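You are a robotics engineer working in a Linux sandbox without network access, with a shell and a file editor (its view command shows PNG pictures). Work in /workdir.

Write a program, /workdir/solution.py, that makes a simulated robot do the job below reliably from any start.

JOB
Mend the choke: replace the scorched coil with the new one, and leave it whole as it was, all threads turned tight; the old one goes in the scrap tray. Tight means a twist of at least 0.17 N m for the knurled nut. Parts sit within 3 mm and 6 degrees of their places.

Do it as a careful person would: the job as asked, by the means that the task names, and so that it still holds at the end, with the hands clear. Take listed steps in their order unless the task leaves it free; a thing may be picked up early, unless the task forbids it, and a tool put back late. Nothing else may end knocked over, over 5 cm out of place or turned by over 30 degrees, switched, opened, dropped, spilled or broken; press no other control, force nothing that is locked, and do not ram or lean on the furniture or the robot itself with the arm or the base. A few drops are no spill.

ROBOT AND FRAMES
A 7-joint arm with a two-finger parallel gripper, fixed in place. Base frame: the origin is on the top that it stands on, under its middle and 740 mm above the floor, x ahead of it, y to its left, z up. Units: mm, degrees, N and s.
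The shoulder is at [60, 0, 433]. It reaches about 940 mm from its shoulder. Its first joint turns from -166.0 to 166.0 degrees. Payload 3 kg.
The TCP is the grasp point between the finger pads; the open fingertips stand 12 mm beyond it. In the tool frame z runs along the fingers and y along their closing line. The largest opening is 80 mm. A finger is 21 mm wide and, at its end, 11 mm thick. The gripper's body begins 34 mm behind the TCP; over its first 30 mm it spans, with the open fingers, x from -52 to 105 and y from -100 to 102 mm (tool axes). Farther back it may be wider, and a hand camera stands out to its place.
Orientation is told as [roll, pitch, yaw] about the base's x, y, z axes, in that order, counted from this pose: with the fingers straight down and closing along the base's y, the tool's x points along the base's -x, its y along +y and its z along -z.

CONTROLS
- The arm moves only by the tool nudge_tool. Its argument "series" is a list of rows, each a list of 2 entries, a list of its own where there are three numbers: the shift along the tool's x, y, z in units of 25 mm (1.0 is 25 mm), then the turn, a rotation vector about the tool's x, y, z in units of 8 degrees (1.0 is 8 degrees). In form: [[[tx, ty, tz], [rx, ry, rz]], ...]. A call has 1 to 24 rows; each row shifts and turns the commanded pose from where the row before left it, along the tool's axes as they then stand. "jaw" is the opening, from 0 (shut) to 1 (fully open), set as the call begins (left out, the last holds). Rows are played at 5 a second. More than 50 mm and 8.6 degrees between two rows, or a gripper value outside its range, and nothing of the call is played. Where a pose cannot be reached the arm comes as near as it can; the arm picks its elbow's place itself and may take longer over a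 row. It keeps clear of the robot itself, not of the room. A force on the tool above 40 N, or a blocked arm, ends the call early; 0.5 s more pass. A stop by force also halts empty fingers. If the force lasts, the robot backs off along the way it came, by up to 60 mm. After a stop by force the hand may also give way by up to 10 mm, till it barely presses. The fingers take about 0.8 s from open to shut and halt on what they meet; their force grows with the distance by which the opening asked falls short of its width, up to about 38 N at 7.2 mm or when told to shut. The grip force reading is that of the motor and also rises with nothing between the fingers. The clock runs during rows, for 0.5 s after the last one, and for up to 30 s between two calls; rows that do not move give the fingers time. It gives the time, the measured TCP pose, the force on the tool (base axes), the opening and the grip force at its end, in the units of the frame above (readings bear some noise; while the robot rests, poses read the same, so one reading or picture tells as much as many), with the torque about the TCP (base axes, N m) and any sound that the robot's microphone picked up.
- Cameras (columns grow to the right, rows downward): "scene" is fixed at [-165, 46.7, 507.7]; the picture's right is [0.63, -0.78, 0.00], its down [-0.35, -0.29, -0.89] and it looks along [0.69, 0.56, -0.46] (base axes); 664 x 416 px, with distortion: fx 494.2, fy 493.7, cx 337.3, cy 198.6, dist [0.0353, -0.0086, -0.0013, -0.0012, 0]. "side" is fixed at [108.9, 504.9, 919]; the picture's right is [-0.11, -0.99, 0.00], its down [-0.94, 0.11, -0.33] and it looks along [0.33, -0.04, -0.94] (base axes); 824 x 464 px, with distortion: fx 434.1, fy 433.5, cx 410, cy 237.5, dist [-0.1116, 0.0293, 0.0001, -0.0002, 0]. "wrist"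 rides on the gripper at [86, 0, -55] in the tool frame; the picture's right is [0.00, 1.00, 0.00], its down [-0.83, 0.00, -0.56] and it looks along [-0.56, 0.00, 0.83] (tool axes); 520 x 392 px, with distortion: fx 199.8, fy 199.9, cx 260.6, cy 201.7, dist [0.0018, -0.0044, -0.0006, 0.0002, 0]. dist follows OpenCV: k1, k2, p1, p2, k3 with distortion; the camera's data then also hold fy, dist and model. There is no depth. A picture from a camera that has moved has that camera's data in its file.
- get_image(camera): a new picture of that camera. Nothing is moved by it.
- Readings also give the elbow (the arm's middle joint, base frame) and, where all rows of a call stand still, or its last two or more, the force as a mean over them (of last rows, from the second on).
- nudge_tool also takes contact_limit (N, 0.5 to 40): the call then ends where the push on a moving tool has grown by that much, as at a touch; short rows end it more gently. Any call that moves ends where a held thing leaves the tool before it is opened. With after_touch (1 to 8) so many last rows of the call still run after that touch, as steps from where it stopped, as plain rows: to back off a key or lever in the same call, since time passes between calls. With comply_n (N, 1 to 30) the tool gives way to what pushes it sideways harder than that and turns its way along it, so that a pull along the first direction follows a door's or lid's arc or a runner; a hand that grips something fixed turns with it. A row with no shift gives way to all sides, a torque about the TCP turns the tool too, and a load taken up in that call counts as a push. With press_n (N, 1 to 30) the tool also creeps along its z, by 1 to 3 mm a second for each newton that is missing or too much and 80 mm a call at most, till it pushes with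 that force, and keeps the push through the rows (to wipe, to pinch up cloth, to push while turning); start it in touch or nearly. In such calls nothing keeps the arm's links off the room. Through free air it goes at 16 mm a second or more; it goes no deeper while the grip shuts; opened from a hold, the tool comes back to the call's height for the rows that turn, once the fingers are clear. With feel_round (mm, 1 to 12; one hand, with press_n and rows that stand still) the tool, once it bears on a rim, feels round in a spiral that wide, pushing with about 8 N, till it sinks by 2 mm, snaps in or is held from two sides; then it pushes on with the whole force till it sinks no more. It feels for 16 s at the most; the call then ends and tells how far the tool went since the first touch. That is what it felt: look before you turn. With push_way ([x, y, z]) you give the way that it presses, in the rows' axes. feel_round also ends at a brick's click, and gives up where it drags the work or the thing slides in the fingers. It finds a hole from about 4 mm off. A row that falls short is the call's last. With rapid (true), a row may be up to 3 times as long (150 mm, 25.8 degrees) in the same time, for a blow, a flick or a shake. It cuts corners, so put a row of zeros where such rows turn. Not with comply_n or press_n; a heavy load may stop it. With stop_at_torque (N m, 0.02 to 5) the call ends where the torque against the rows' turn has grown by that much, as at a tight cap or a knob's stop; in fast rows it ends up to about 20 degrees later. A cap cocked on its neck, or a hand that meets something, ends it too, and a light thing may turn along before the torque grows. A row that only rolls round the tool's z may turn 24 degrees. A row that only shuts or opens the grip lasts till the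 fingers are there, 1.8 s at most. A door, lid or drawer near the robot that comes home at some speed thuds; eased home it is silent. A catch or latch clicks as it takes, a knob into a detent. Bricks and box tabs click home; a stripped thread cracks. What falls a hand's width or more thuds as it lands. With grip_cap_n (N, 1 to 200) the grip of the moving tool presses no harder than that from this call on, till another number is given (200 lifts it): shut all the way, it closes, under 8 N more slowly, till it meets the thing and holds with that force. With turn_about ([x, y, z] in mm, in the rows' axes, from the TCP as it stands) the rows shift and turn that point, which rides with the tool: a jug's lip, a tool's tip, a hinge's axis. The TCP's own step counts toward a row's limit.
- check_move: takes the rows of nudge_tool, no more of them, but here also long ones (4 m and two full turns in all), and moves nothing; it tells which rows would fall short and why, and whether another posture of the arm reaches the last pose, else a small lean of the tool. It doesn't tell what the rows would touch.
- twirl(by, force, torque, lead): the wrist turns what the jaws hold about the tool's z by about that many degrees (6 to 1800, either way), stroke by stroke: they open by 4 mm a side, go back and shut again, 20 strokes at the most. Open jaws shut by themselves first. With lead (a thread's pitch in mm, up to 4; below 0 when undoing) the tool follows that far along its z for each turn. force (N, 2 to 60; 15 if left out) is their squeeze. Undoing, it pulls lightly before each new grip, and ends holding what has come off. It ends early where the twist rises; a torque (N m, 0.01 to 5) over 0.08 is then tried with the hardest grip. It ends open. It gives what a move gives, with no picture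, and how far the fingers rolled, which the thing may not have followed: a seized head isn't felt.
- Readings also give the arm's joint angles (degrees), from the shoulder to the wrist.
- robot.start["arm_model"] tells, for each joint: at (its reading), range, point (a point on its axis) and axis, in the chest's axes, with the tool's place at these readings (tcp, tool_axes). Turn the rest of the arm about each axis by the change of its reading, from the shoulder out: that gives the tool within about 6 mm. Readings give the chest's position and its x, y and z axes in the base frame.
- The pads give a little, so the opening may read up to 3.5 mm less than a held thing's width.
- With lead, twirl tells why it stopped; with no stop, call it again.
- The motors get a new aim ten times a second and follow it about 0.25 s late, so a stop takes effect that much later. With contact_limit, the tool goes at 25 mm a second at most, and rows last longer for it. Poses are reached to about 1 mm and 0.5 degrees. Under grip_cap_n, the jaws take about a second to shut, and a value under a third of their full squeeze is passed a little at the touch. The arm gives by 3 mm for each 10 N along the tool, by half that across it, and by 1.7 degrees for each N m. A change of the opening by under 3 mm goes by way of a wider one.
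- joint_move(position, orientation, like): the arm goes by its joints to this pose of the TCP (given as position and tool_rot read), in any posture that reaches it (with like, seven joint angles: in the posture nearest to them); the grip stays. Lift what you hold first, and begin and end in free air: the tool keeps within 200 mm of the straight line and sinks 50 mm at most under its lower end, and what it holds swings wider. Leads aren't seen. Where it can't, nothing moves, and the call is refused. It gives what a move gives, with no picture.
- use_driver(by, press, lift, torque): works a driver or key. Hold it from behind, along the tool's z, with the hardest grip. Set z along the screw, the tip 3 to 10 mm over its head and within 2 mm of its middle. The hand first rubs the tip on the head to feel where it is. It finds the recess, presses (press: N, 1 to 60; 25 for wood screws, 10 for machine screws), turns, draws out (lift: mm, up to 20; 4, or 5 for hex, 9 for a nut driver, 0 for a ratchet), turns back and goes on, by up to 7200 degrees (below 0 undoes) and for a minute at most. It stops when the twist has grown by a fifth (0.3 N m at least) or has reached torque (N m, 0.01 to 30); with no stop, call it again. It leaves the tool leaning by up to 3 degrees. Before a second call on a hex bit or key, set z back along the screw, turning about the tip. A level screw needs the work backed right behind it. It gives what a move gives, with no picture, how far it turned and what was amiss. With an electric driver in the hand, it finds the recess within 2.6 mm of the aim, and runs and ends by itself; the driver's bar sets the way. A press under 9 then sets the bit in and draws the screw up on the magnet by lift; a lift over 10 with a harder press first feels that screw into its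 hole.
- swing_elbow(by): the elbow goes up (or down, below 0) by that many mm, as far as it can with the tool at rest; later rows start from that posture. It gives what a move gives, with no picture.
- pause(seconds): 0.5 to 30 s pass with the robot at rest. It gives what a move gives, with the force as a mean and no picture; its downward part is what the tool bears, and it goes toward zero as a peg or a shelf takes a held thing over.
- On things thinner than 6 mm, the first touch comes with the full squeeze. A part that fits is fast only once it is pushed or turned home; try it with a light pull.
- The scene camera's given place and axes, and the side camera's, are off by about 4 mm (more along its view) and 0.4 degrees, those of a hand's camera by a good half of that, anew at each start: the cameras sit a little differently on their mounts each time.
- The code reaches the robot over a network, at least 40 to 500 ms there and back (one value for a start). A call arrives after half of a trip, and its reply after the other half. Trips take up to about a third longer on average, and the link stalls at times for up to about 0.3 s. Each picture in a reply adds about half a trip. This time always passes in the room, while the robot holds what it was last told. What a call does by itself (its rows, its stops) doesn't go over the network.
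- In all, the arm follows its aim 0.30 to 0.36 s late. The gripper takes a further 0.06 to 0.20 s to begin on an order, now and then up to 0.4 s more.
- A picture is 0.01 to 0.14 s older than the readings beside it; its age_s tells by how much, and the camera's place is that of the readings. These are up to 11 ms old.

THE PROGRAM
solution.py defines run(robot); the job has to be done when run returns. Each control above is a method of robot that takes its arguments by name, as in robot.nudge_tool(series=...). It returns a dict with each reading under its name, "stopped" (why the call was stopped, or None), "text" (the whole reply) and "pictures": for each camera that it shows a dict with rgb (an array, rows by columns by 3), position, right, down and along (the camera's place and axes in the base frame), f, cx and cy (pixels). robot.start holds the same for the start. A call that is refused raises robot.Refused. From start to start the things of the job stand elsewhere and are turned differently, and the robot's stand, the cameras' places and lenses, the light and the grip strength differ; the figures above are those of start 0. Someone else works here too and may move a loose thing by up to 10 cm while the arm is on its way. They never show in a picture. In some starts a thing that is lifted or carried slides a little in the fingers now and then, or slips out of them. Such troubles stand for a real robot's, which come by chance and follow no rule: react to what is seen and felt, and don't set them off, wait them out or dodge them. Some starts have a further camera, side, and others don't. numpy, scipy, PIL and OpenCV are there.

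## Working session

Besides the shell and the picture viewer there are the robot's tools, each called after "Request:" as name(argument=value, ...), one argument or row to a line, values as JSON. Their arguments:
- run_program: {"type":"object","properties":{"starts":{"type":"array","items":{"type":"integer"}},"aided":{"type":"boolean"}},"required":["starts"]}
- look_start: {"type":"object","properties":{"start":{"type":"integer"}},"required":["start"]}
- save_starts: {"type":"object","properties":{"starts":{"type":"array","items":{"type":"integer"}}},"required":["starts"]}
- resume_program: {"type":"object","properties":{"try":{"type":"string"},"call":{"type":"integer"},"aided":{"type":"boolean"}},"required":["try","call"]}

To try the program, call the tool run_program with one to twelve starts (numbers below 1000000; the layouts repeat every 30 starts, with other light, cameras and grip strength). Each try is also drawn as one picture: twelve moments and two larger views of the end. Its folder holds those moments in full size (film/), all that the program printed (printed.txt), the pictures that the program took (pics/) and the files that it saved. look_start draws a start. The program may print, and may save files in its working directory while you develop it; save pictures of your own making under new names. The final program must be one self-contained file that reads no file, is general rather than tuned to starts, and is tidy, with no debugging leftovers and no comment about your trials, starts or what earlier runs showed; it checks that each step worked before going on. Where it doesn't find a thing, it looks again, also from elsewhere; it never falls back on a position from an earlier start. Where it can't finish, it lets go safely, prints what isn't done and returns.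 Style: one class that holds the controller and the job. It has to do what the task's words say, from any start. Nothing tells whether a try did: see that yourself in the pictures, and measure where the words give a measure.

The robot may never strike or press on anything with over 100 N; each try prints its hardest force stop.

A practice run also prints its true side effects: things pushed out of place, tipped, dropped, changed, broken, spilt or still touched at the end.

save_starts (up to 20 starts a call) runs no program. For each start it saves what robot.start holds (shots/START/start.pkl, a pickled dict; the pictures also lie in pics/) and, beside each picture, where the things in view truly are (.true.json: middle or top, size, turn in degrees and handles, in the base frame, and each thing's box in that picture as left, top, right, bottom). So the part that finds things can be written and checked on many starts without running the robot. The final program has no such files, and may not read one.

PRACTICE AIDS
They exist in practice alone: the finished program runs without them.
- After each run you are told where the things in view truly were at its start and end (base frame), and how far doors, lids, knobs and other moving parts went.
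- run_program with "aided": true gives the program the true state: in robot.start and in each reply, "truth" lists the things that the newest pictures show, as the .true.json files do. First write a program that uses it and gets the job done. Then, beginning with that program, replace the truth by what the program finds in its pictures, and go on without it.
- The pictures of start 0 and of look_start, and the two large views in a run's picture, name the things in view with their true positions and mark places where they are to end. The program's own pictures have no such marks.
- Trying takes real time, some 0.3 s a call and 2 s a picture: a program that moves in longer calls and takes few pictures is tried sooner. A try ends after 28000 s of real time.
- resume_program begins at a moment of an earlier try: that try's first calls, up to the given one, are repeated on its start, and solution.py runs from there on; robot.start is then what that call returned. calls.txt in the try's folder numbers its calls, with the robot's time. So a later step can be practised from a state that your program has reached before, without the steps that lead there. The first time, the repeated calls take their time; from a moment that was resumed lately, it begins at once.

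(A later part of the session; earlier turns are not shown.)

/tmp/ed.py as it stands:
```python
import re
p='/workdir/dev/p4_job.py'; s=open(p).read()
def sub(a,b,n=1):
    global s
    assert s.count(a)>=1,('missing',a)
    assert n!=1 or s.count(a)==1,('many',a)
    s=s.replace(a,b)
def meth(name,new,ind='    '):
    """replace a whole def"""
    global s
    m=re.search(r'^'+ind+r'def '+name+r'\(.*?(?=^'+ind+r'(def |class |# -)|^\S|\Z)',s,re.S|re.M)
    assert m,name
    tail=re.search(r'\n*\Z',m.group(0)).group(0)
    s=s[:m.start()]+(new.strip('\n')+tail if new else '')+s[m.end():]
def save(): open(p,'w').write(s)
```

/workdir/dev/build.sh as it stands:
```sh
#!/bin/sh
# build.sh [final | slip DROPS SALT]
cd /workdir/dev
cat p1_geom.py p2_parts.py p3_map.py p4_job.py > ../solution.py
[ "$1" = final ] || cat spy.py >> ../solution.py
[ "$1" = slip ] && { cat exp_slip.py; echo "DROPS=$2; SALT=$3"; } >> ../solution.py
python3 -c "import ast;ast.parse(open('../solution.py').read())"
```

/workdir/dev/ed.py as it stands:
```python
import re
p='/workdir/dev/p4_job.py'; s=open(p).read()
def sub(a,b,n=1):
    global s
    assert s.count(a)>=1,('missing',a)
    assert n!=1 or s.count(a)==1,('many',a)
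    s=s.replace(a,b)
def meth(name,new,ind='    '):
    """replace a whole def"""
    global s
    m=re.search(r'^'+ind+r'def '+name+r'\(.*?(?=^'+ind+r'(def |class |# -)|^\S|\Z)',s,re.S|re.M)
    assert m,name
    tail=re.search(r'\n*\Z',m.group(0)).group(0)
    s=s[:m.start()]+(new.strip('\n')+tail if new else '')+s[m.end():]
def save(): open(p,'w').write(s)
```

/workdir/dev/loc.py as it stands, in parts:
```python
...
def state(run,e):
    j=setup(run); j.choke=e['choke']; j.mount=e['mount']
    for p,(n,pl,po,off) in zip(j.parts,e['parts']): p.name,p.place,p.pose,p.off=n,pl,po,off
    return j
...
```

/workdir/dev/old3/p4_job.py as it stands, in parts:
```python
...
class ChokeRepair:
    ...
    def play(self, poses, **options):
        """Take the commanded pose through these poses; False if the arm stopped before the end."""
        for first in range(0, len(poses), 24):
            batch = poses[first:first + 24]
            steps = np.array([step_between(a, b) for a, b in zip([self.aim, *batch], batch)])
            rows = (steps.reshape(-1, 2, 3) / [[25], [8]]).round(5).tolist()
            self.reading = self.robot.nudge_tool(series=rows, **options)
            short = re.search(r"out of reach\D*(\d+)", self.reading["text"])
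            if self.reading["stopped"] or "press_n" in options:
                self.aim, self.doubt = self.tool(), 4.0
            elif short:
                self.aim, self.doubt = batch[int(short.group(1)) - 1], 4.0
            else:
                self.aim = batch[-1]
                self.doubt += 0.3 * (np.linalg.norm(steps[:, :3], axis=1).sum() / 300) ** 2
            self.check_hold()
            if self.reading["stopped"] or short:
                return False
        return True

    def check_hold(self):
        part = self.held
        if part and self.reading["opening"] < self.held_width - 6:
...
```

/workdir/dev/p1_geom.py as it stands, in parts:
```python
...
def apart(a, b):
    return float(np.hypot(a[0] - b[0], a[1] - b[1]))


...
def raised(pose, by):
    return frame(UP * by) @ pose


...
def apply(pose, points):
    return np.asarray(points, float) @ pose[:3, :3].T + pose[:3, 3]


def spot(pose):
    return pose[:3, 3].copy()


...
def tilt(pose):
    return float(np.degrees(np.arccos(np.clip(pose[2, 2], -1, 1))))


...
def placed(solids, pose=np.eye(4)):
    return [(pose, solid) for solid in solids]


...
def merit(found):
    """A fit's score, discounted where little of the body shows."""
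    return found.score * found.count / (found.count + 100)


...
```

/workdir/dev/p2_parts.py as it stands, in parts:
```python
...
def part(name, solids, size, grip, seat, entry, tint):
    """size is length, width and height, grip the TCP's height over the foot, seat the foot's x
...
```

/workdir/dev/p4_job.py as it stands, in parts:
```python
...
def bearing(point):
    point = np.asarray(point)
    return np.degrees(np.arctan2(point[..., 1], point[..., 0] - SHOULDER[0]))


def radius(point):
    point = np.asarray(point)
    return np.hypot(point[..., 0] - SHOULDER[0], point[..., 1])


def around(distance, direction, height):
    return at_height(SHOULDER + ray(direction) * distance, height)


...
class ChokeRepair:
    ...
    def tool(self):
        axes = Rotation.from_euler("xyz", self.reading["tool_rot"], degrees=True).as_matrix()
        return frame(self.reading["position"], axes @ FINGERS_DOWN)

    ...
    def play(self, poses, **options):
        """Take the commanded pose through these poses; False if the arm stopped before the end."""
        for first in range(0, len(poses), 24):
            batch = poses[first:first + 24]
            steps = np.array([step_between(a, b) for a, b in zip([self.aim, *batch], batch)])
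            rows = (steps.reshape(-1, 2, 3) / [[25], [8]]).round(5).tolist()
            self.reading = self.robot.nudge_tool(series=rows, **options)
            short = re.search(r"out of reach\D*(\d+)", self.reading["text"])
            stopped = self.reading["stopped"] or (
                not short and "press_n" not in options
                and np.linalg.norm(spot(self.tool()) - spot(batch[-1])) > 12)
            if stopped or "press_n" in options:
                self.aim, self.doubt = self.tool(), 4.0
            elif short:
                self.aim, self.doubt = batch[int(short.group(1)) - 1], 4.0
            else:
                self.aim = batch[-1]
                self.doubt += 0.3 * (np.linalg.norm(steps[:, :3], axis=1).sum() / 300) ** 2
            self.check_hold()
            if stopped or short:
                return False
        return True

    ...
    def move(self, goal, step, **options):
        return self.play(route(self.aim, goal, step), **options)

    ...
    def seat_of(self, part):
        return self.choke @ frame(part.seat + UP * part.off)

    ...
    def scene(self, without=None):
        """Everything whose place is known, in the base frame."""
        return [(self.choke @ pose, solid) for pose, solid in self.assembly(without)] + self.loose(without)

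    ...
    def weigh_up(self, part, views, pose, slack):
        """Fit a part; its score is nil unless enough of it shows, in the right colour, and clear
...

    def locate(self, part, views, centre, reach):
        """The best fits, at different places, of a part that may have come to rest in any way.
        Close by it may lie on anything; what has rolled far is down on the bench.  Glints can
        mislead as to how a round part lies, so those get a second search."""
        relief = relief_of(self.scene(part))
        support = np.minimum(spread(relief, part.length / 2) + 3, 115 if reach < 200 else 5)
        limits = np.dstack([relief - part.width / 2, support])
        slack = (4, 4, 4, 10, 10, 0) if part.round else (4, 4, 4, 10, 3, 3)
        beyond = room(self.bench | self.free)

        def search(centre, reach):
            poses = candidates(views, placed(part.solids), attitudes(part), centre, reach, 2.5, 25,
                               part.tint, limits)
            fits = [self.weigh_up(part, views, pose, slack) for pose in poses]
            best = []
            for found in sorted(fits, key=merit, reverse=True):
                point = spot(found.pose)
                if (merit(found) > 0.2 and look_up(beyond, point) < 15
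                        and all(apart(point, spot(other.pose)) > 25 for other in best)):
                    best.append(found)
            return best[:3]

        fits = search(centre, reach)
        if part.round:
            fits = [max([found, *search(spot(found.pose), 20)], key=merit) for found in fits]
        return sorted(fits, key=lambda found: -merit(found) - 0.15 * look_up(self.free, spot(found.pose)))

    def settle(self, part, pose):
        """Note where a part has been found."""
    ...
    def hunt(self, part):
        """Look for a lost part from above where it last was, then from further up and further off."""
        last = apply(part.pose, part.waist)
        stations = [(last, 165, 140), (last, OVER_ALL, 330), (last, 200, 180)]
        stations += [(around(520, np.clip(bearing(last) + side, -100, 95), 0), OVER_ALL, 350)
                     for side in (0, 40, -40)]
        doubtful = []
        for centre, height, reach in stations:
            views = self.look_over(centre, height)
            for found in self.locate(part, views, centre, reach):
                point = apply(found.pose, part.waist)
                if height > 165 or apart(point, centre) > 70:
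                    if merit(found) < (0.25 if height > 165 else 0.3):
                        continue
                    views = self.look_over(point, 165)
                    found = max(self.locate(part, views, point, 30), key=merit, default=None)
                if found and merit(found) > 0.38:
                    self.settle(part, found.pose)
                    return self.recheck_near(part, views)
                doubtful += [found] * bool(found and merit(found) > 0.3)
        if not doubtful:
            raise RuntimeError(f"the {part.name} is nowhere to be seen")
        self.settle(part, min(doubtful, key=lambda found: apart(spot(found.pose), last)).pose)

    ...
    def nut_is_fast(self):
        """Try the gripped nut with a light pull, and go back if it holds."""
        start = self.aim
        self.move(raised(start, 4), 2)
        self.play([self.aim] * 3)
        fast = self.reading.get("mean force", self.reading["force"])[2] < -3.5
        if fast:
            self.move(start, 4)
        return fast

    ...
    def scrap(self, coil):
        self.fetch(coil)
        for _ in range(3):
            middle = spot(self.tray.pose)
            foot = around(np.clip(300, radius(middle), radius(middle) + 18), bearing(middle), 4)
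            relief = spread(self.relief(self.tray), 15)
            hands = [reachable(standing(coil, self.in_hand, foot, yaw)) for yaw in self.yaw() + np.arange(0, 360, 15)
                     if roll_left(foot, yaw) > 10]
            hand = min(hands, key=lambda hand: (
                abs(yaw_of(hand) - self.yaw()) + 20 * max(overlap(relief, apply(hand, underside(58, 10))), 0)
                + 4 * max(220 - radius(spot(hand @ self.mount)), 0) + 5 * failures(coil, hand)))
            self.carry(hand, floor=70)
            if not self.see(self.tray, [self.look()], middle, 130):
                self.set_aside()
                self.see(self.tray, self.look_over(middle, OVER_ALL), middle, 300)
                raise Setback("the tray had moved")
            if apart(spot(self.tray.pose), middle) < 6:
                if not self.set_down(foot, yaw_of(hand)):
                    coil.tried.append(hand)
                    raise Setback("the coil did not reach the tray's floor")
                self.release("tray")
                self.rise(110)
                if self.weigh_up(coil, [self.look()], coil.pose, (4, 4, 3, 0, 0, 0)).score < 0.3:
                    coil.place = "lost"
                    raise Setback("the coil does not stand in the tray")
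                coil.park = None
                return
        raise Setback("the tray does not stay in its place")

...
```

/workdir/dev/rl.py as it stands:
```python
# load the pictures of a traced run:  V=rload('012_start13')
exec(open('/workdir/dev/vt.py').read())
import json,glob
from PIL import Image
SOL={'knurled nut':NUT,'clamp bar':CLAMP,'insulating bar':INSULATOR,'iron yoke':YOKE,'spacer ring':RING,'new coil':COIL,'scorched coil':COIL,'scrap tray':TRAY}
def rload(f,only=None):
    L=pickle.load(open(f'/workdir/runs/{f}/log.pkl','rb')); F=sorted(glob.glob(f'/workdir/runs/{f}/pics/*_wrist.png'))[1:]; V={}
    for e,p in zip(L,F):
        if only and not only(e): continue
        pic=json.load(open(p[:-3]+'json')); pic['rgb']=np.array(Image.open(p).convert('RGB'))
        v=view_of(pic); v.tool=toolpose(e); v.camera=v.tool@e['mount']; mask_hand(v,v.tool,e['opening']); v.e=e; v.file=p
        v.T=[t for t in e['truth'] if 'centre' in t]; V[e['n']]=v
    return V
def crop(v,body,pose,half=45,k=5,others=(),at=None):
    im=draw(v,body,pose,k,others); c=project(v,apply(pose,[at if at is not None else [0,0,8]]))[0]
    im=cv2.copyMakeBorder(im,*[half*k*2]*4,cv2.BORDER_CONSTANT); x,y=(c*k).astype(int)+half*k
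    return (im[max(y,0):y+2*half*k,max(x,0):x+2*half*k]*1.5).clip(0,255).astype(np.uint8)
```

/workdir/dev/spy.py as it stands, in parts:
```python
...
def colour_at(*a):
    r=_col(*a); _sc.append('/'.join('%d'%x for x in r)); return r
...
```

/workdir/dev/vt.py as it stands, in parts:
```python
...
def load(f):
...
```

```bash
cd /workdir && cat dev/loc.py dev/cases.py dev/mock.py; sed -n 1,25p dev/vt.py; grep -n -B14 '> locate' runs/028_start54/log.txt | grep -E 'look|locate' | awk '{printf "%s ", $0} /locate/{print ""}' | sed 's/[0-9]*[-:] *//g; s/ look//g; s/\[view[^]]*\]//; s/  */ /g' | cut -c1-110 | head -30
```

```text
# offline test of locate on the drop runs
exec(open('/workdir/dev/mock.py').read())
import json,os
from PIL import Image
sys.path.insert(0,'/workdir/dev'); from mont import mont,lab
_src=open('/workdir/dev/vt.py').read(); exec(_src[_src.index('DOWN=np'):_src.index("exec(open('/workdir/dev/p2")])
_src=open('/workdir/dev/rl.py').read(); exec(_src[_src.index('def rload'):])
def state(run,e):
    j=setup(run); j.choke=e['choke']; j.mount=e['mount']
    for p,(n,pl,po,off) in zip(j.parts,e['parts']): p.name,p.place,p.pose,p.off=n,pl,po,off
    return j
def cases(run):
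    V=rload(run,lambda e:'lost' in e); out={}
    for v in V.values(): out.setdefault(v.e['lost'],[]).append(v)
    for i,vs in out.items():
        j=state(run,vs[0].e); yield j,j.parts[i],vs
def judge(part,pose,vs):
    names=[part.name] if 'coil' not in part.name else ['new coil','scorched coil']
    T=[t for v in vs for t in v.T if t['name'] in names]
    if not T: return 'unseen',False
    c=apply(pose,[0,0,part.height/2]); t=min(T,key=lambda t:np.linalg.norm(c-t['centre']))
    tl=t['tilt'] if part.threaded else min(t['tilt'],180-t['tilt']); my=tilt(pose) if part.threaded else min(tilt(pose),180-tilt(pose))
    ok=np.linalg.norm(c-t['centre'])<3.5 and abs(tl-my)<12
    return f"err {c-t['centre']} tilt {my:.0f}/{tl} z {t['centre'][2]:.0f}",ok
# offline: states from run logs, drawn as plans
exec(open('/workdir/dev/mock.py').read())
sys.path.insert(0,'/workdir/dev'); from mont import mont,lab
def state_at(run,n):
    j=setup(run); L=pickle.load(open(f'/workdir/runs/{run}/log.pkl','rb')); e=[e for e in L if e['n']>=n][0]
    j.choke=e['choke']; j.reading=e; j.aim=j.tool()
    for p,(nm,pl,po,off) in zip(j.parts,e['parts']): p.name,p.place,p.pose,p.off=nm,pl,po,off
    return j
def plan_view(j,part=None,extra=(),size=420,centre=None,span=300):
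    c=spot(j.choke)*[1,1,0] if centre is None else centre; k=size/2/span
    px=lambda P:np.int32(np.c_[(P[:,0]-c[0])*k+size/2,size/2-(P[:,1]-c[1])*k])
    x,y=np.meshgrid(np.arange(size),np.arange(size)); W=np.dstack([c[0]+(x-size/2)/k,c[1]-(y-size/2)/k,0*x])
    im=np.zeros((size,size,3),np.uint8); im[look_up(j.free,W)]=(70,70,70); im[look_up(j.bench,W)]+=np.uint8([0,60,0])
    im[np.abs(radius(W)-330)<1]=im[np.abs(radius(W)-750)<1]=(255,255,0)
    for po,so in sorted(j.scene(part),key=lambda t:apply(t[0],t[1].edges[:,:3])[:,2].max()):
        P=apply(po,so.edges[:,:3]); h=P[:,2].max(); cv2.fillConvexPoly(im,cv2.convexHull(px(P)),(0,int(min(255,2*h)),255))
    for p in j.parts:
        if p.park is not None: cv2.polylines(im,[cv2.convexHull(px(apply(p.park,p.points)))],True,(255,160,0)); cv2.putText(im,p.name[0],tuple(px(spot(p.park)[None])[0].tolist()),0,.4,(255,255,255))
    if part is not None: cv2.fillConvexPoly(im,cv2.convexHull(px(apply(part.pose,part.points))),(255,0,255))
    for P in extra:
        for q in px(P): cv2.circle(im,tuple(q.tolist()),0,(255,255,255))
    return im
# offline planning tests with a kinematic fake robot
import pickle,time,glob,sys,numpy as np
exec(open('/workdir/dev/p1_geom.py').read()+open('/workdir/dev/p2_parts.py').read()+open('/workdir/dev/p3_map.py').read()+open('/workdir/dev/p4_job.py').read())
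np.set_printoptions(suppress=True,precision=1,linewidth=200)
class Fake:
    Refused=ValueError
    def __init__(s,start): s.start=start; s.rows=0; s.path=[]
    def nudge_tool(s,series,**k):
        for t,r in series:
            assert np.linalg.norm(t)<=2 and np.linalg.norm(r)<=3
            s.T=nudged(s.T,np.r_[np.array(t)*25,np.array(r)*8]); s.rows+=1; s.path.append(spot(s.T))
        return dict(position=spot(s.T),tool_rot=Rotation.from_matrix(s.T[:3,:3]@FINGERS_DOWN).as_euler('xyz',degrees=True),text='',stopped=None,opening=80)
def setup(run):
    n=int(run.split('start')[1]); st=pickle.load(open(f'/workdir/shots/{n%30}/start.pkl','rb'))
    j=ChokeRepair(Fake(st)); j.robot.T=j.tool(); m=np.load(f'/workdir/runs/{run}/map.npz'); j.bench,j.free=m['bench'],m['free']
    L=pickle.load(open(f'/workdir/runs/{run}/log.pkl','rb')); e=[e for e in L if e['choke'] is not None and e['parts'][-1][2] is not None and e['parts'][-2][2] is not None][2]
    j.choke=e['choke']; j.new_coil.pose,j.tray.pose=e['parts'][-2][2],e['parts'][-1][2]; j.new_coil.place=j.tray.place='bench'
    return j
def picture(j,extra=()):
    im=np.zeros(j.bench.shape+(3,),np.uint8); im[j.free]=(70,70,70); im[j.bench]+=np.uint8([0,70,0])
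    im[relief_of(j.scene())>0]=(0,0,255)
    for p in j.parts:
        if p.park is not None: im[relief_of(placed(p.solids,p.park))>0]=(0,255,255); im[stamp(apply(p.park,[[-x,0,0] for x in range(60,100,3)]))]=(255,120,0)
    for pts in extra: im[stamp(pts)]=(255,255,255)
    cv2.circle(im,(212,200),156,(255,255,0),1); c=cells(spot(j.choke)*.8)
    return cv2.resize(cv2.copyMakeBorder(im,80,80,80,80,0)[c[1]:c[1]+160,c[0]:c[0]+160][::-1],None,fx=2,fy=2,interpolation=0)
import sys,time,pickle; sys.path.insert(0,'/workdir/dev')
from mont import mont,lab
exec(open('/workdir/dev/p1_geom.py').read())
np.set_printoptions(suppress=True,precision=2,linewidth=200)
DOWN=np.diag([-1.,1,-1])
def toolpose(e): return frame(e['position'],Rotation.from_euler('xyz',e['tool_rot'],degrees=True).as_matrix()@DOWN)
def load(f):
    L=pickle.load(open(f'/workdir/runs/{f}/log.pkl','rb')); V=[]; mount=None
    for e in L:
        if 'wrist' not in e['pictures']: continue
        v=view_of(e['pictures']['wrist']); v.tool=toolpose(e); v.given=v.camera
        if mount is None: mount=inverse(v.tool)@v.camera
        v.camera=v.tool@mount; mask_hand(v,v.tool,e['opening']); v.tag=e['tag']; v.e=e
        v.T={t['name']:t for t in e['truth'] if 'centre' in t}; V.append(v)
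    return L,V
def tpose(t): return upright([*t['centre'][:2],t['foot_top_z'][0]],t['yaw'])
def draw(v,body,pose,k=2,others=()):
    im=cv2.resize(v.image[...,::-1].clip(0,255).astype(np.uint8),None,fx=k,fy=k,interpolation=cv2.INTER_CUBIC)
    s=outline_from(body,apply(inverse(pose),spot(v.camera)),others); uv=project(v,apply(pose,s[:,:3]))
    for p,ok in zip(((uv+.5)*k-.5).round().astype(int),in_sight(v,uv)):
        if 0<=p[0]<im.shape[1] and 0<=p[1]<im.shape[0]: im[p[1]:p[1]+1+k//4,p[0]:p[0]+1+k//4]=(255,0,255) if ok else (255,255,0)
    return im
exec(open('/workdir/dev/p2_parts.py').read())
def choke(stage=6):
    P=lambda S,x,z:placed(S,upright((x,0,z)))
#155 #158 #161 #164 > locate scorched coil [493.9 334.9 140.9] 140 
MEM 259 locate 
#166 #169 #172 #175 > locate scorched coil [554.5 437.4 39.6] 30 
#178 #181 #184 #187 > locate scorched coil [493.9 334.9 140.9] 330 
MEM 341 locate 
#189 #192 #195 #198 > locate scorched coil [553.6 437.8 35.7] 30 
#200 #203 #206 #209 > locate scorched coil [552.1 439.9 34.2] 30 
#211 #214 #217 #220 > locate scorched coil [423.8 268.9 26.3] 30 
#223 #226 #229 #232 > locate scorched coil [493.9 334.9 140.9] 180 
#234 #237 #240 #243 > locate scorched coil [553.1 437.2 37.9] 30 
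#245 #248 #251 #254 > locate scorched coil [497.5 252.6 24.7] 30 
#256 #259 #262 #265 > locate scorched coil [467.8 283.4 26.5] 30 
#268 #271 #274 #277 > locate scorched coil [471.7 317.7 0. ] 350 
#279 #282 #285 #288 > locate scorched coil [554.3 437.6 35.8] 30 
#290 #293 #296 #299 > locate scorched coil [553.6 438.3 34.1] 30 
#301 #304 #307 #310 > locate scorched coil [424.2 268.2 26.8] 30 
#313 #316 #319 #322 > locate scorched coil [171.1 508. 0. ] 350 
MEM 371 locate 
#324 #327 #330 #333 > locate scorched coil [427.2 266.3 25.5] 30 
#335 #338 #341 #344 > locate scorched coil [375.2 328.4 34.1] 30 
#348 #351 #354 #357 > locate scorched coil [579.6 21.2 0. ] 350 
#359 #362 #365 #368 > locate scorched coil [473.3 222.3 22.2] 30 
#370 #373 #376 #379 > locate scorched coil [580.3 92.2 33.2] 30 
#392 #395 #398 #401 > locate scorched coil [543.8 427.3 35.3] 140 
#403 #406 #409 #412 > locate scorched coil [543.8 427.3 35.3] 330 
#414 #417 #420 #423 > locate scorched coil [553. 434.3 35.8] 30 
#513 #516 #519 #522 > locate insulating bar [552.5 434.8 85.9] 140 
#579 #582 #585 #588 > locate knurled nut [439.4 432.4 109.9] 140 
#590 #593 #596 #599 > locate knurled nut [347.5 393.5 12.9] 30 
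```

```bash
cd /workdir && cat > /tmp/t1.py <<'E'
exec(open('/workdir/dev/loc.py').read())
run='028_start54'; V=rload(run,lambda e:150<e['n']<190)
j=state(run,V[166].e); part=j.coils[1]; print(part.name,part.place)
for ns in ([155,158,161,164],[166,169,172,175],[178,181,184,187]):
    vs=[V[n] for n in ns]
    for slack in ((4,4,4,10,10,0),(2,2,2,0,0,0)):
        f=j.weigh_up(part,vs,j.seat_of(part),slack); print(ns[0],round(f.score,2),f.count,round(merit(f),2),spot(f.pose)-spot(j.seat_of(part)),round(tilt(f.pose)),colour_at(vs,apply(f.pose,part.face)))
ims=[crop(V[n],placed(part.solids),j.seat_of(part),half=55,k=3,others=j.scene(part),at=[0,0,25]) for n in (155,166,169,178)]
cv2.imwrite('/tmp/a.png',np.hstack(ims))
E
python3 /tmp/t1.py
```

```text
scorched coil lost
155 0.78 448 0.63 [ 0.9  0.3 -0.2] 1 [106.5  82.9  49.3]
155 0.78 479 0.64 [ 0.8  0.1 -0.3] 0 [106.6  83.   49.2]
166 0.75 489 0.62 [ 0.6  0.4 -0.6] 0 [63.9 48.  27.1]
166 0.74 490 0.61 [ 0.3  0.4 -0.6] 0 [63.8 48.  27.1]
178 0.81 500 0.68 [ 1.8  0.9 -2.8] 1 [100.   78.2  47.4]
178 0.81 498 0.68 [ 1.3  0.8 -2.8] 0 [100.1  78.3  47.4]
```

View /tmp/a.png

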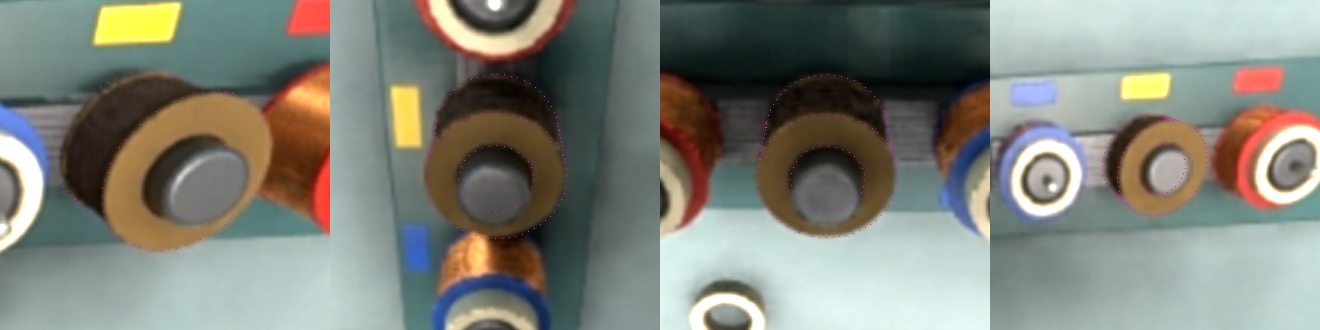

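```bash
cd /workdir && python3 - <<'E'
exec(open('dev/ed.py').read())
sub('''            stopped = self.reading["stopped"] or (
                not short and "press_n" not in options
                and np.linalg.norm(spot(self.tool()) - spot(batch[-1])) > 12)
            if stopped or "press_n" in options:
''','''            if self.reading["stopped"] or "press_n" in options:
''')
sub('''            if stopped or short:
                return False
''','''            if self.reading["stopped"] or short:
                return False
            if np.linalg.norm(spot(self.tool()) - spot(self.aim)) > 18:
                self.doubt = 4.0
                return False
''')
sub('''        start = self.aim
        self.move(raised(start, 4), 2)
        self.play([self.aim] * 3)
        fast = self.reading.get("mean force", self.reading["force"])[2] < -3.5
''','''        start, height = self.aim, self.reading["position"][2]
        self.move(raised(start, 5), 2.5)
        self.play([self.aim] * 3)
        pull = -self.reading.get("mean force", self.reading["force"])[2]
        fast = pull > 3.5 or self.reading["position"][2] < height + 1.2
''')
sub('''    def locate(self, part, views, centre, reach):''','''    def locate(self, part, views, centre, reach, *guesses):''')
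sub('''                               part.tint, limits)
            fits =''','''                               part.tint, limits)
            poses += [pose for pose in (self.seat_of(part), *guesses) if apart(spot(pose), centre) < reach + 15]
            fits =''')
sub('''found = max(self.locate(part, views, point, 30), key=merit, default=None)''','''found = max(self.locate(part, views, point, 30, found.pose), key=merit, default=None)''')
sub('''            foot = around(np.clip(300, radius(middle), radius(middle) + 18), bearing(middle), 4)
''','''            shift = np.clip(radius(middle).clip(300, 750) - radius(middle), -18, 18)
            foot = around(radius(middle) + shift, bearing(middle), 4)
''')
save()
E
cat > /tmp/t1.py <<'E'
exec(open('/workdir/dev/loc.py').read())
run='028_start54'; V=rload(run,lambda e:150<e['n']<190)
j=state(run,V[166].e); part=j.coils[1]
for ns,c,r in (([155,158,161,164],[493.9,334.9,140],140),([166,169,172,175],[554.5,437.4,39.6],30)):
    F=j.locate(part,[V[n] for n in ns],np.array(c),r); print([(round(merit(f),2),spot(f.pose).round().tolist(),round(tilt(f.pose))) for f in F])
j.settle(part,F[0].pose); print(part.place)
import json
for n in range(30):
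    T={}
    for f in glob.glob(f'/workdir/shots/{n}/pics/*.true.json'):
        for t in json.load(open(f)) if isinstance(json.load(open(f)),list) else json.load(open(f))['things']:
            c=t.get('centre') or t.get('top') or t.get('middle')
            if c is not None: T[t['name']]=np.array(c,float)
    print(n,*[f"{k[:5]} {radius(T[k]):.0f}@{bearing(T[k]):.0f}" for k in ('choke core','new coil','scrap tray') if k in T],end=' | ')
E
python3 /tmp/t1.py
```

```text
[(0.63, [553.0, 437.0, 22.0], 1), (0.63, [553.0, 437.0, 22.0], 1), (0.29, [357.0, 416.0, 25.0], 98)]
[(0.62, [553.0, 437.0, 21.0], 0), (0.34, [532.0, 419.0, 28.0], 51), (0.32, [581.0, 471.0, 25.0], 69)]
seat
0 choke 745@46 new c 430@60 scrap 402@39 | 1 choke 681@49 new c 438@55 scrap 396@34 | 2 choke 700@39 new c 535@56 scrap 391@44 | 3 choke 719@39 new c 592@54 scrap 458@45 | 4 choke 287@10 new c 520@4 scrap 712@2 | 5 choke 684@41 new c 504@52 scrap 414@34 | 6 choke 726@38 new c 431@52 scrap 501@37 | 7 choke 610@-4 new c 323@9 scrap 195@-42 | 8 choke 705@40 new c 510@53 scrap 460@33 | 9 choke 750@46 new c 521@58 scrap 533@40 | 10 choke 785@40 new c 545@55 scrap 510@36 | 11 choke 673@37 new c 521@53 scrap 414@28 | 12 choke 729@91 new c 551@95 scrap 422@86 | 13 choke 659@40 new c 497@55 scrap 427@35 | 14 choke 714@46 new c 523@51 scrap 402@46 | 15 choke 731@40 new c 532@49 scrap 470@32 | 16 choke 774@41 new c 546@47 scrap 384@35 | 17 choke 649@35 new c 545@58 scrap 377@41 | 18 choke 681@39 new c 437@58 scrap 447@39 | 19 choke 421@65 new c 696@45 scrap 641@55 | 20 choke 729@43 new c 470@57 scrap 471@38 | 21 choke 659@41 new c 561@54 scrap 426@36 | 22 choke 712@40 new c 447@61 scrap 438@39 | 23 choke 722@47 new c 551@36 scrap 365@35 | 24 choke 696@42 new c 510@53 scrap 426@31 | 25 choke 700@44 new c 365@52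 scrap 518@42 | 26 choke 652@42 new c 370@59 scrap 412@30 | 27 choke 330@58 new c 595@48 scrap 691@58 | 28 choke 674@42 new c 429@57 scrap 441@38 | 29 choke 694@35 new c 511@56 scrap 467@24 | 
```

```bash
cd /workdir && rm -rf runs/024_start*/pics runs/024_start*/film runs/02[567]_*; dev/build.sh slip 2 2
```

```text
(no output)
```

Request:
run_program(
  starts=[34,37,42,49,57,30,32,35,40],
  aided=true,
)

```text
start 34: the program ran to its end; ended at 1154 s after 566 calls; force stops 1, the hardest at 40 N; side effects: none; picture: runs/029_start34/film.png
truly, at the start (base frame, mm): choke core middle [343.0, 49.0, 57.0], turned 43.0 degrees; red choke coil middle [299.0, 8.0, 39.0], turned 43.0 degrees; spacer ring middle [299.0, 8.0, 62.0], turned 43.0 degrees; new coil middle [579.0, 32.0, 17.0], turned 33.0 degrees; spacer ring middle [343.0, 49.0, 62.0], turned 43.0 degrees; blue choke coil middle [387.0, 90.0, 39.0], turned 43.0 degrees; spacer ring middle [387.0, 90.0, 62.0], turned 43.0 degrees; iron yoke middle [343.0, 49.0, 74.0], turned 43.0 degrees; insulating bar middle [343.0, 49.0, 86.0], turned 43.0 degrees; clamp bar middle [343.0, 49.0, 96.0], turned 43.0 degrees; knurled nut middle [269.0, -20.0, 111.0], turned 43.0 degrees; knurled nut middle [418.0, 118.0, 111.0], turned 43.0 degrees; scorched coil middle [343.0, 49.0, 39.0], turned 43.0 degrees; scrap tray top [771.0, 29.0, 4.0], turned 10.0 degrees; leaflet middle [539.0, 350.0, 133.0], turned -11.0 degrees
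truly, at the end (base frame, mm): choke core middle [340.0, 51.0, 57.0], turned 43.0 degrees; red choke coil middle [296.0, 11.0, 39.0], turned 42.0 degrees; spacer ring middle [296.0, 11.0, 62.0], turned 42.0 degrees; new coil middle [340.0, 51.0, 39.0], turned 39.0 degrees; spacer ring middle [340.0, 51.0, 62.0], turned 42.0 degrees; blue choke coil middle [384.0, 92.0, 39.0], turned 42.0 degrees; spacer ring middle [384.0, 92.0, 62.0], turned 42.0 degrees; iron yoke middle [341.0, 52.0, 74.0], turned 43.0 degrees; insulating bar middle [340.0, 52.0, 86.0], turned 43.0 degrees; clamp bar middle [341.0, 51.0, 96.0], turned 43.0 degrees; knurled nut middle [265.0, -18.0, 111.0], turned -121.0 degrees; knurled nut middle [415.0, 121.0, 111.0], turned -109.0 degrees; scorched coil middle [772.0, 30.0, 21.0], turned 40.0 degrees; scrap tray top [772.0, 29.0, 4.0], turned 10.0 degrees; leaflet middle [539.0, 350.0, 133.0], turned -11.0 degrees
The choke is mended and the scorched coil is in the tray.

start 37: the program ran to its end; ended at 1750 s after 716 calls; force stops 0; side effects: none; picture: runs/029_start37/film.png
truly, at the start (base frame, mm): choke core middle [669.0, -39.0, 57.0], turned -140.0 degrees; red choke coil middle [714.0, 0.0, 39.0], turned -140.0 degrees; spacer ring middle [714.0, 0.0, 62.0], turned -140.0 degrees; new coil middle [379.0, 51.0, 17.0], turned -1.0 degrees; spacer ring middle [669.0, -39.0, 62.0], turned -140.0 degrees; blue choke coil middle [623.0, -78.0, 39.0], turned -140.0 degrees; spacer ring middle [623.0, -78.0, 62.0], turned -140.0 degrees; iron yoke middle [669.0, -39.0, 74.0], turned -140.0 degrees; insulating bar middle [669.0, -39.0, 86.0], turned -140.0 degrees; clamp bar middle [669.0, -39.0, 96.0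], turned -140.0 degrees; knurled nut middle [746.0, 27.0, 111.0], turned -140.0 degrees; knurled nut middle [591.0, -105.0, 111.0], turned -140.0 degrees; scorched coil middle [669.0, -39.0, 39.0], turned -140.0 degrees; scrap tray top [204.0, -131.0, 4.0], turned -164.0 degrees
truly, at the end (base frame, mm): choke core middle [668.0, -39.0, 57.0], turned -140.0 degrees; red choke coil middle [714.0, 0.0, 39.0], turned -140.0 degrees; spacer ring middle [714.0, 0.0, 62.0], turned -140.0 degrees; new coil middle [668.0, -38.0, 39.0], turned 49.0 degrees; spacer ring middle [668.0, -39.0, 62.0], turned -139.0 degrees; blue choke coil middle [622.0, -77.0, 39.0], turned -140.0 degrees; spacer ring middle [622.0, -77.0, 62.0], turned -140.0 degrees; iron yoke middle [668.0, -39.0, 74.0], turned -140.0 degrees; insulating bar middle [668.0, -38.0, 86.0], turned -140.0 degrees; clamp bar middle [668.0, -38.0, 96.0], turned -140.0 degrees; knurled nut middle [746.0, 27.0, 111.0], turned 53.0 degrees; knurled nut middle [590.0, -104.0, 111.0], turned 105.0 degrees; scorched coil middle [215.0, -144.0, 21.0], turned -1.0 degrees; scrap tray top [204.0, -131.0, 4.0], turned -164.0 degrees; leaflet middle [583.0, -308.0, 133.0], turned 178.0 degrees
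The choke is mended and the scorched coil is in the tray.

start 42: the program ran to its end; ended at 1037 s after 502 calls; force stops 1, the hardest at 40 N; side effects: none; picture: runs/029_start42/film.png
truly, at the start (base frame, mm): choke core middle [52.0, 729.0, 57.0], turned -118.0 degrees; red choke coil middle [80.0, 782.0, 39.0], turned -118.0 degrees; spacer ring middle [80.0, 782.0, 62.0], turned -118.0 degrees; new coil middle [13.0, 549.0, 17.0], turned -30.0 degrees; spacer ring middle [52.0, 729.0, 62.0], turned -118.0 degrees; blue choke coil middle [24.0, 676.0, 39.0], turned -118.0 degrees; spacer ring middle [24.0, 676.0, 62.0], turned -118.0 degrees; iron yoke middle [52.0, 729.0, 74.0], turned -118.0 degrees; insulating bar middle [52.0, 729.0, 86.0], turned -118.0 degrees; clamp bar middle [52.0, 729.0, 96.0], turned -118.0 degrees; knurled nut middle [100.0, 819.0, 111.0], turned -118.0 degrees; knurled nut middle [4.0, 639.0, 111.0], turned -118.0 degrees; scorched coil middle [52.0, 729.0, 39.0], turned -118.0 degrees; scrap tray top [91.0, 421.0, 4.0], turned -94.0 degrees; parts bin middle [435.0, 300.0, 45.0], turned -90.0 degrees; cable tie packet middle [455.0, 300.0, 30.0], turned -94.0 degrees
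truly, at the end (base frame, mm): choke core middle [49.0, 728.0, 57.0], turned -117.0 degrees; red choke coil middle [76.0, 782.0, 39.0], turned -117.0 degrees; spacer ring middle [76.0, 782.0, 62.0], turned -117.0 degrees; new coil middle [48.0, 728.0, 39.0], turned 24.0 degrees; spacer ring middle [49.0, 728.0, 62.0], turned -136.0 degrees; blue choke coil middle [22.0, 675.0, 39.0], turned -117.0 degrees; spacer ring middle [21.0, 675.0, 62.0], turned -117.0 degrees; iron yoke middle [49.0, 728.0, 74.0], turned -117.0 degrees; insulating bar middle [49.0, 729.0, 86.0], turned -117.0 degrees; clamp bar middle [49.0, 729.0, 96.0], turned -117.0 degrees; knurled nut middle [94.0, 820.0, 111.0], turned 77.0 degrees; knurled nut middle [3.0, 637.0, 111.0], turned 89.0 degrees; scorched coil middle [91.0, 419.0, 21.0], turned -140.0 degrees; scrap tray top [91.0, 421.0, 4.0], turned -94.0 degrees; leaflet middle [357.0, 800.0, 133.0], turned -74.0 degrees; scrap tray middle [91.0, 421.0, 15.0], turned -94.0 degrees
The choke is mended and the scorched coil is in the tray.

start 49: the program ran to its end; ended at 988 s after 453 calls; force stops 0; side effects: none; picture: runs/029_start49/film.png
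truly, at the start (base frame, mm): choke core middle [241.0, 380.0, 57.0], turned 69.0 degrees; red choke coil middle [220.0, 324.0, 39.0], turned 69.0 degrees; spacer ring middle [220.0, 324.0, 62.0], turned 69.0 degrees; new coil middle [555.0, 489.0, 17.0], turned -54.0 degrees; spacer ring middle [241.0, 380.0, 62.0], turned 69.0 degrees; blue choke coil middle [263.0, 436.0, 39.0], turned 69.0 degrees; spacer ring middle [263.0, 436.0, 62.0], turned 69.0 degrees; iron yoke middle [241.0, 380.0, 74.0], turned 69.0 degrees; insulating bar middle [241.0, 380.0, 86.0], turned 69.0 degrees; clamp bar middle [241.0, 380.0, 96.0], turned 69.0 degrees; knurled nut middle [205.0, 285.0, 111.0], turned 69.0 degrees; knurled nut middle [278.0, 475.0, 111.0], turned 69.0 degrees; scorched coil middle [241.0, 380.0, 39.0], turned 69.0 degrees; scrap tray top [430.0, 524.0, 4.0], turned 121.0 degrees; leaflet middle [63.0, 530.0, 133.0], turned 41.0 degrees
truly, at the end (base frame, mm): choke core middle [240.0, 380.0, 57.0], turned 69.0 degrees; red choke coil middle [219.0, 324.0, 39.0], turned 69.0 degrees; spacer ring middle [219.0, 324.0, 62.0], turned 69.0 degrees; new coil middle [240.0, 379.0, 39.0], turned -52.0 degrees; spacer ring middle [240.0, 380.0, 62.0], turned 70.0 degrees; blue choke coil middle [261.0, 436.0, 39.0], turned 69.0 degrees; spacer ring middle [261.0, 436.0, 62.0], turned 69.0 degrees; iron yoke middle [240.0, 380.0, 74.0], turned 69.0 degrees; insulating bar middle [240.0, 381.0, 86.0], turned 70.0 degrees; clamp bar middle [240.0, 380.0, 96.0], turned 70.0 degrees; knurled nut middle [204.0, 284.0, 111.0], turned -86.0 degrees; knurled nut middle [276.0, 475.0, 111.0], turned -91.0 degrees; scorched coil middle [429.0, 528.0, 21.0], turned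 68.0 degrees; scrap tray top [429.0, 527.0, 4.0], turned 121.0 degrees; leaflet middle [63.0, 530.0, 133.0], turned 41.0 degrees; scrap tray middle [429.0, 527.0, 15.0], turned 121.0 degrees
The choke is mended and the scorched coil is in the tray.

start 57: the program ran to its end; ended at 1119 s after 564 calls; force stops 0; side effects: none; picture: runs/029_start57/film.png
truly, at the start (base frame, mm): choke core middle [234.0, 280.0, 57.0], turned 4.0 degrees; red choke coil middle [174.0, 275.0, 39.0], turned 4.0 degrees; spacer ring middle [174.0, 275.0, 62.0], turned 4.0 degrees; new coil middle [456.0, 444.0, 17.0], turned -26.0 degrees; spacer ring middle [234.0, 280.0, 62.0], turned 4.0 degrees; blue choke coil middle [293.0, 285.0, 39.0], turned 4.0 degrees; spacer ring middle [293.0, 285.0, 62.0], turned 4.0 degrees; iron yoke middle [234.0, 280.0, 74.0], turned 4.0 degrees; insulating bar middle [234.0, 280.0, 86.0], turned 4.0 degrees; clamp bar middle [234.0, 280.0, 96.0], turned 4.0 degrees; knurled nut middle [132.0, 272.0, 111.0], turned 4.0 degrees; knurled nut middle [335.0, 288.0, 111.0], turned 4.0 degrees; scorched coil middle [234.0, 280.0, 39.0], turned 4.0 degrees; scrap tray top [424.0, 587.0, 4.0], turned -158.0 degrees; scrap tray middle [424.0, 587.0, 15.0], turned -158.0 degrees
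truly, at the end (base frame, mm): choke core middle [232.0, 278.0, 57.0], turned 4.0 degrees; red choke coil middle [173.0, 274.0, 39.0], turned 4.0 degrees; spacer ring middle [173.0, 274.0, 62.0], turned 4.0 degrees; new coil middle [232.0, 278.0, 39.0], turned -47.0 degrees; spacer ring middle [232.0, 278.0, 62.0], turned -2.0 degrees; blue choke coil middle [292.0, 283.0, 39.0], turned 4.0 degrees; spacer ring middle [292.0, 283.0, 62.0], turned 4.0 degrees; iron yoke middle [233.0, 279.0, 74.0], turned 4.0 degrees; insulating bar middle [233.0, 279.0, 86.0], turned 4.0 degrees; clamp bar middle [232.0, 279.0, 96.0], turned 4.0 degrees; knurled nut middle [131.0, 271.0, 111.0], turned -153.0 degrees; knurled nut middle [334.0, 286.0, 111.0], turned -165.0 degrees; scorched coil middle [424.0, 585.0, 21.0], turned 5.0 degrees; scrap tray top [424.0, 587.0, 4.0], turned -158.0 degrees; leaflet middle [36.0, 582.0, 133.0], turned 46.0 degrees; scrap tray middle [424.0, 587.0, 15.0], turned -158.0 degrees
The choke is mended and the scorched coil is in the tray.

start 30: the program ran to its end; ended at 1140 s after 601 calls; force stops 0; side effects: none; picture: runs/029_start30/film.png
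truly, at the start (base frame, mm): choke core middle [577.0, 536.0, 57.0], turned -103.0 degrees; red choke coil middle [590.0, 595.0, 39.0], turned -103.0 degrees; spacer ring middle [590.0, 595.0, 62.0], turned -103.0 degrees; new coil middle [278.0, 371.0, 17.0], turned -122.0 degrees; spacer ring middle [577.0, 536.0, 62.0], turned -103.0 degrees; blue choke coil middle [563.0, 478.0, 39.0], turned -103.0 degrees; spacer ring middle [563.0, 478.0, 62.0], turned -103.0 degrees; iron yoke middle [577.0, 536.0, 74.0], turned -103.0 degrees; insulating bar middle [577.0, 536.0, 86.0], turned -103.0 degrees; clamp bar middle [577.0, 536.0, 96.0], turned -103.0 degrees; knurled nut middle [600.0, 636.0, 111.0], turned -103.0 degrees; knurled nut middle [554.0, 437.0, 111.0], turned -103.0 degrees; scorched coil middle [577.0, 536.0, 39.0], turned -103.0 degrees; scrap tray top [372.0, 254.0, 4.0], turned 44.0 degrees; scrap tray middle [372.0, 254.0, 15.0], turned 44.0 degrees
truly, at the end (base frame, mm): choke core middle [578.0, 535.0, 57.0], turned -104.0 degrees; red choke coil middle [593.0, 594.0, 39.0], turned -104.0 degrees; spacer ring middle [593.0, 594.0, 62.0], turned -104.0 degrees; new coil middle [578.0, 535.0, 39.0], turned -176.0 degrees; spacer ring middle [578.0, 536.0, 62.0], turned -86.0 degrees; blue choke coil middle [563.0, 477.0, 39.0], turned -104.0 degrees; spacer ring middle [563.0, 477.0, 62.0], turned -104.0 degrees; iron yoke middle [578.0, 536.0, 74.0], turned -104.0 degrees; insulating bar middle [577.0, 535.0, 86.0], turned -104.0 degrees; clamp bar middle [578.0, 535.0, 96.0], turned -104.0 degrees; knurled nut middle [603.0, 634.0, 111.0], turned 96.0 degrees; knurled nut middle [553.0, 436.0, 111.0], turned 102.0 degrees; scorched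 coil middle [371.0, 251.0, 21.0], turned -103.0 degrees; scrap tray top [372.0, 254.0, 4.0], turned 44.0 degrees; leaflet middle [700.0, 269.0, 133.0], turned -128.0 degrees; scrap tray middle [372.0, 254.0, 15.0], turned 44.0 degrees
The choke is mended and the scorched coil is in the tray.

start 32: the program ran to its end; ended at 1030 s after 491 calls; force stops 0; side effects: none; picture: runs/029_start32/film.png
truly, at the start (base frame, mm): choke core middle [601.0, 444.0, 57.0], turned -100.0 degrees; red choke coil middle [611.0, 503.0, 39.0], turned -100.0 degrees; spacer ring middle [611.0, 503.0, 62.0], turned -100.0 degrees; new coil middle [356.0, 446.0, 17.0], turned 36.0 degrees; spacer ring middle [601.0, 444.0, 62.0], turned -100.0 degrees; blue choke coil middle [590.0, 385.0, 39.0], turned -100.0 degrees; spacer ring middle [590.0, 385.0, 62.0], turned -100.0 degrees; iron yoke middle [601.0, 444.0, 74.0], turned -100.0 degrees; insulating bar middle [601.0, 444.0, 86.0], turned -100.0 degrees; clamp bar middle [601.0, 444.0, 96.0], turned -100.0 degrees; knurled nut middle [618.0, 545.0, 111.0], turned -100.0 degrees; knurled nut middle [583.0, 344.0, 111.0], turned -100.0 degrees; scorched coil middle [601.0, 444.0, 39.0], turned -100.0 degrees; scrap tray top [343.0, 270.0, 4.0], turned -96.0 degrees; scrap tray middle [343.0, 270.0, 15.0], turned -96.0 degrees
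truly, at the end (base frame, mm): choke core middle [600.0, 444.0, 57.0], turned -100.0 degrees; red choke coil middle [610.0, 503.0, 39.0], turned -100.0 degrees; spacer ring middle [610.0, 503.0, 62.0], turned -100.0 degrees; new coil middle [600.0, 444.0, 39.0], turned -14.0 degrees; spacer ring middle [600.0, 445.0, 62.0], turned -100.0 degrees; blue choke coil middle [590.0, 385.0, 39.0], turned -100.0 degrees; spacer ring middle [590.0, 385.0, 62.0], turned -100.0 degrees; iron yoke middle [601.0, 444.0, 74.0], turned -100.0 degrees; insulating bar middle [600.0, 445.0, 86.0], turned -100.0 degrees; clamp bar middle [600.0, 444.0, 96.0], turned -100.0 degrees; knurled nut middle [618.0, 545.0, 111.0], turned 104.0 degrees; knurled nut middle [583.0, 344.0, 111.0], turned 93.0 degrees; scorched coil middle [343.0, 269.0, 21.0], turned -100.0 degrees; scrap tray top [343.0, 270.0, 4.0], turned -96.0 degrees; leaflet middle [763.0, 235.0, 133.0], turned -147.0 degrees; scrap tray middle [343.0, 270.0, 15.0], turned -96.0 degrees
The choke is mended and the scorched coil is in the tray.

start 35: the program ran to its end; ended at 1032 s after 532 calls; force stops 0; side effects: none; picture: runs/029_start35/film.png
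truly, at the start (base frame, mm): choke core middle [575.0, 450.0, 57.0], turned -139.0 degrees; red choke coil middle [621.0, 489.0, 39.0], turned -139.0 degrees; spacer ring middle [621.0, 489.0, 62.0], turned -139.0 degrees; new coil middle [372.0, 396.0, 17.0], turned -15.0 degrees; spacer ring middle [575.0, 450.0, 62.0], turned -139.0 degrees; blue choke coil middle [530.0, 411.0, 39.0], turned -139.0 degrees; spacer ring middle [530.0, 411.0, 62.0], turned -139.0 degrees; iron yoke middle [575.0, 450.0, 74.0], turned -139.0 degrees; insulating bar middle [575.0, 450.0, 86.0], turned -139.0 degrees; clamp bar middle [575.0, 450.0, 96.0], turned -139.0 degrees; knurled nut middle [653.0, 517.0, 111.0], turned -139.0 degrees; knurled nut middle [498.0, 384.0, 111.0], turned -139.0 degrees; scorched coil middle [575.0, 450.0, 39.0], turned -139.0 degrees; scrap tray top [404.0, 230.0, 4.0], turned -162.0 degrees; parts bin middle [520.0, -95.0, 45.0], turned -135.0 degrees; cable tie packet middle [534.0, -109.0, 30.0], turned -139.0 degrees
truly, at the end (base frame, mm): choke core middle [573.0, 448.0, 57.0], turned -139.0 degrees; red choke coil middle [618.0, 487.0, 39.0], turned -139.0 degrees; spacer ring middle [618.0, 487.0, 62.0], turned -139.0 degrees; new coil middle [573.0, 448.0, 39.0], turned -38.0 degrees; spacer ring middle [573.0, 448.0, 62.0], turned -139.0 degrees; blue choke coil middle [528.0, 408.0, 39.0], turned -139.0 degrees; spacer ring middle [528.0, 408.0, 62.0], turned -139.0 degrees; iron yoke middle [573.0, 448.0, 74.0], turned -139.0 degrees; insulating bar middle [573.0, 448.0, 86.0], turned -139.0 degrees; clamp bar middle [574.0, 448.0, 96.0], turned -139.0 degrees; knurled nut middle [650.0, 515.0, 111.0], turned 63.0 degrees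; knurled nut middle [496.0, 381.0, 111.0], turned 177.0 degrees; scorched coil middle [403.0, 230.0, 21.0], turned -139.0 degrees; scrap tray top [404.0, 230.0, 4.0], turned -162.0 degrees; leaflet middle [833.0, 252.0, 133.0], turned -149.0 degrees; scrap tray middle [404.0, 230.0, 15.0], turned -162.0 degrees
The choke is mended and the scorched coil is in the tray.

start 40: the program ran to its end; ended at 1021 s after 457 calls; force stops 0; side effects: none; picture: runs/029_start40/film.png
truly, at the start (base frame, mm): choke core middle [662.0, 504.0, 57.0], turned -84.0 degrees; red choke coil middle [655.0, 564.0, 39.0], turned -84.0 degrees; spacer ring middle [655.0, 564.0, 62.0], turned -84.0 degrees; new coil middle [369.0, 449.0, 17.0], turned 88.0 degrees; spacer ring middle [662.0, 504.0, 62.0], turned -84.0 degrees; blue choke coil middle [668.0, 445.0, 39.0], turned -84.0 degrees; spacer ring middle [668.0, 445.0, 62.0], turned -84.0 degrees; iron yoke middle [662.0, 504.0, 74.0], turned -84.0 degrees; insulating bar middle [662.0, 504.0, 86.0], turned -84.0 degrees; clamp bar middle [662.0, 504.0, 96.0], turned -84.0 degrees; knurled nut middle [650.0, 606.0, 111.0], turned -84.0 degrees; knurled nut middle [673.0, 403.0, 111.0], turned -84.0 degrees; scorched coil middle [662.0, 504.0, 39.0], turned -84.0 degrees; scrap tray top [472.0, 301.0, 4.0], turned -39.0 degrees; scrap tray middle [472.0, 301.0, 15.0], turned -39.0 degrees; leaflet middle [755.0, 189.0, 133.0], turned -142.0 degrees
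truly, at the end (base frame, mm): choke core middle [658.0, 503.0, 57.0], turned -84.0 degrees; red choke coil middle [652.0, 562.0, 39.0], turned -84.0 degrees; spacer ring middle [652.0, 562.0, 62.0], turned -84.0 degrees; new coil middle [658.0, 503.0, 39.0], turned 39.0 degrees; spacer ring middle [658.0, 502.0, 62.0], turned -83.0 degrees; blue choke coil middle [665.0, 443.0, 39.0], turned -83.0 degrees; spacer ring middle [665.0, 443.0, 62.0], turned -83.0 degrees; iron yoke middle [659.0, 503.0, 74.0], turned -84.0 degrees; insulating bar middle [658.0, 503.0, 86.0], turned -83.0 degrees; clamp bar middle [659.0, 503.0, 96.0], turned -83.0 degrees; knurled nut middle [647.0, 604.0, 111.0], turned 118.0 degrees; knurled nut middle [670.0, 401.0, 111.0], turned 122.0 degrees; scorched coil middle [474.0, 304.0, 21.0], turned -100.0 degrees; scrap tray top [472.0, 301.0, 4.0], turned -39.0 degrees; leaflet middle [755.0, 189.0, 133.0], turned -142.0 degrees; scrap tray middle [472.0, 301.0, 15.0], turned -39.0 degrees
The choke is mended and the scorched coil is in the tray.
```

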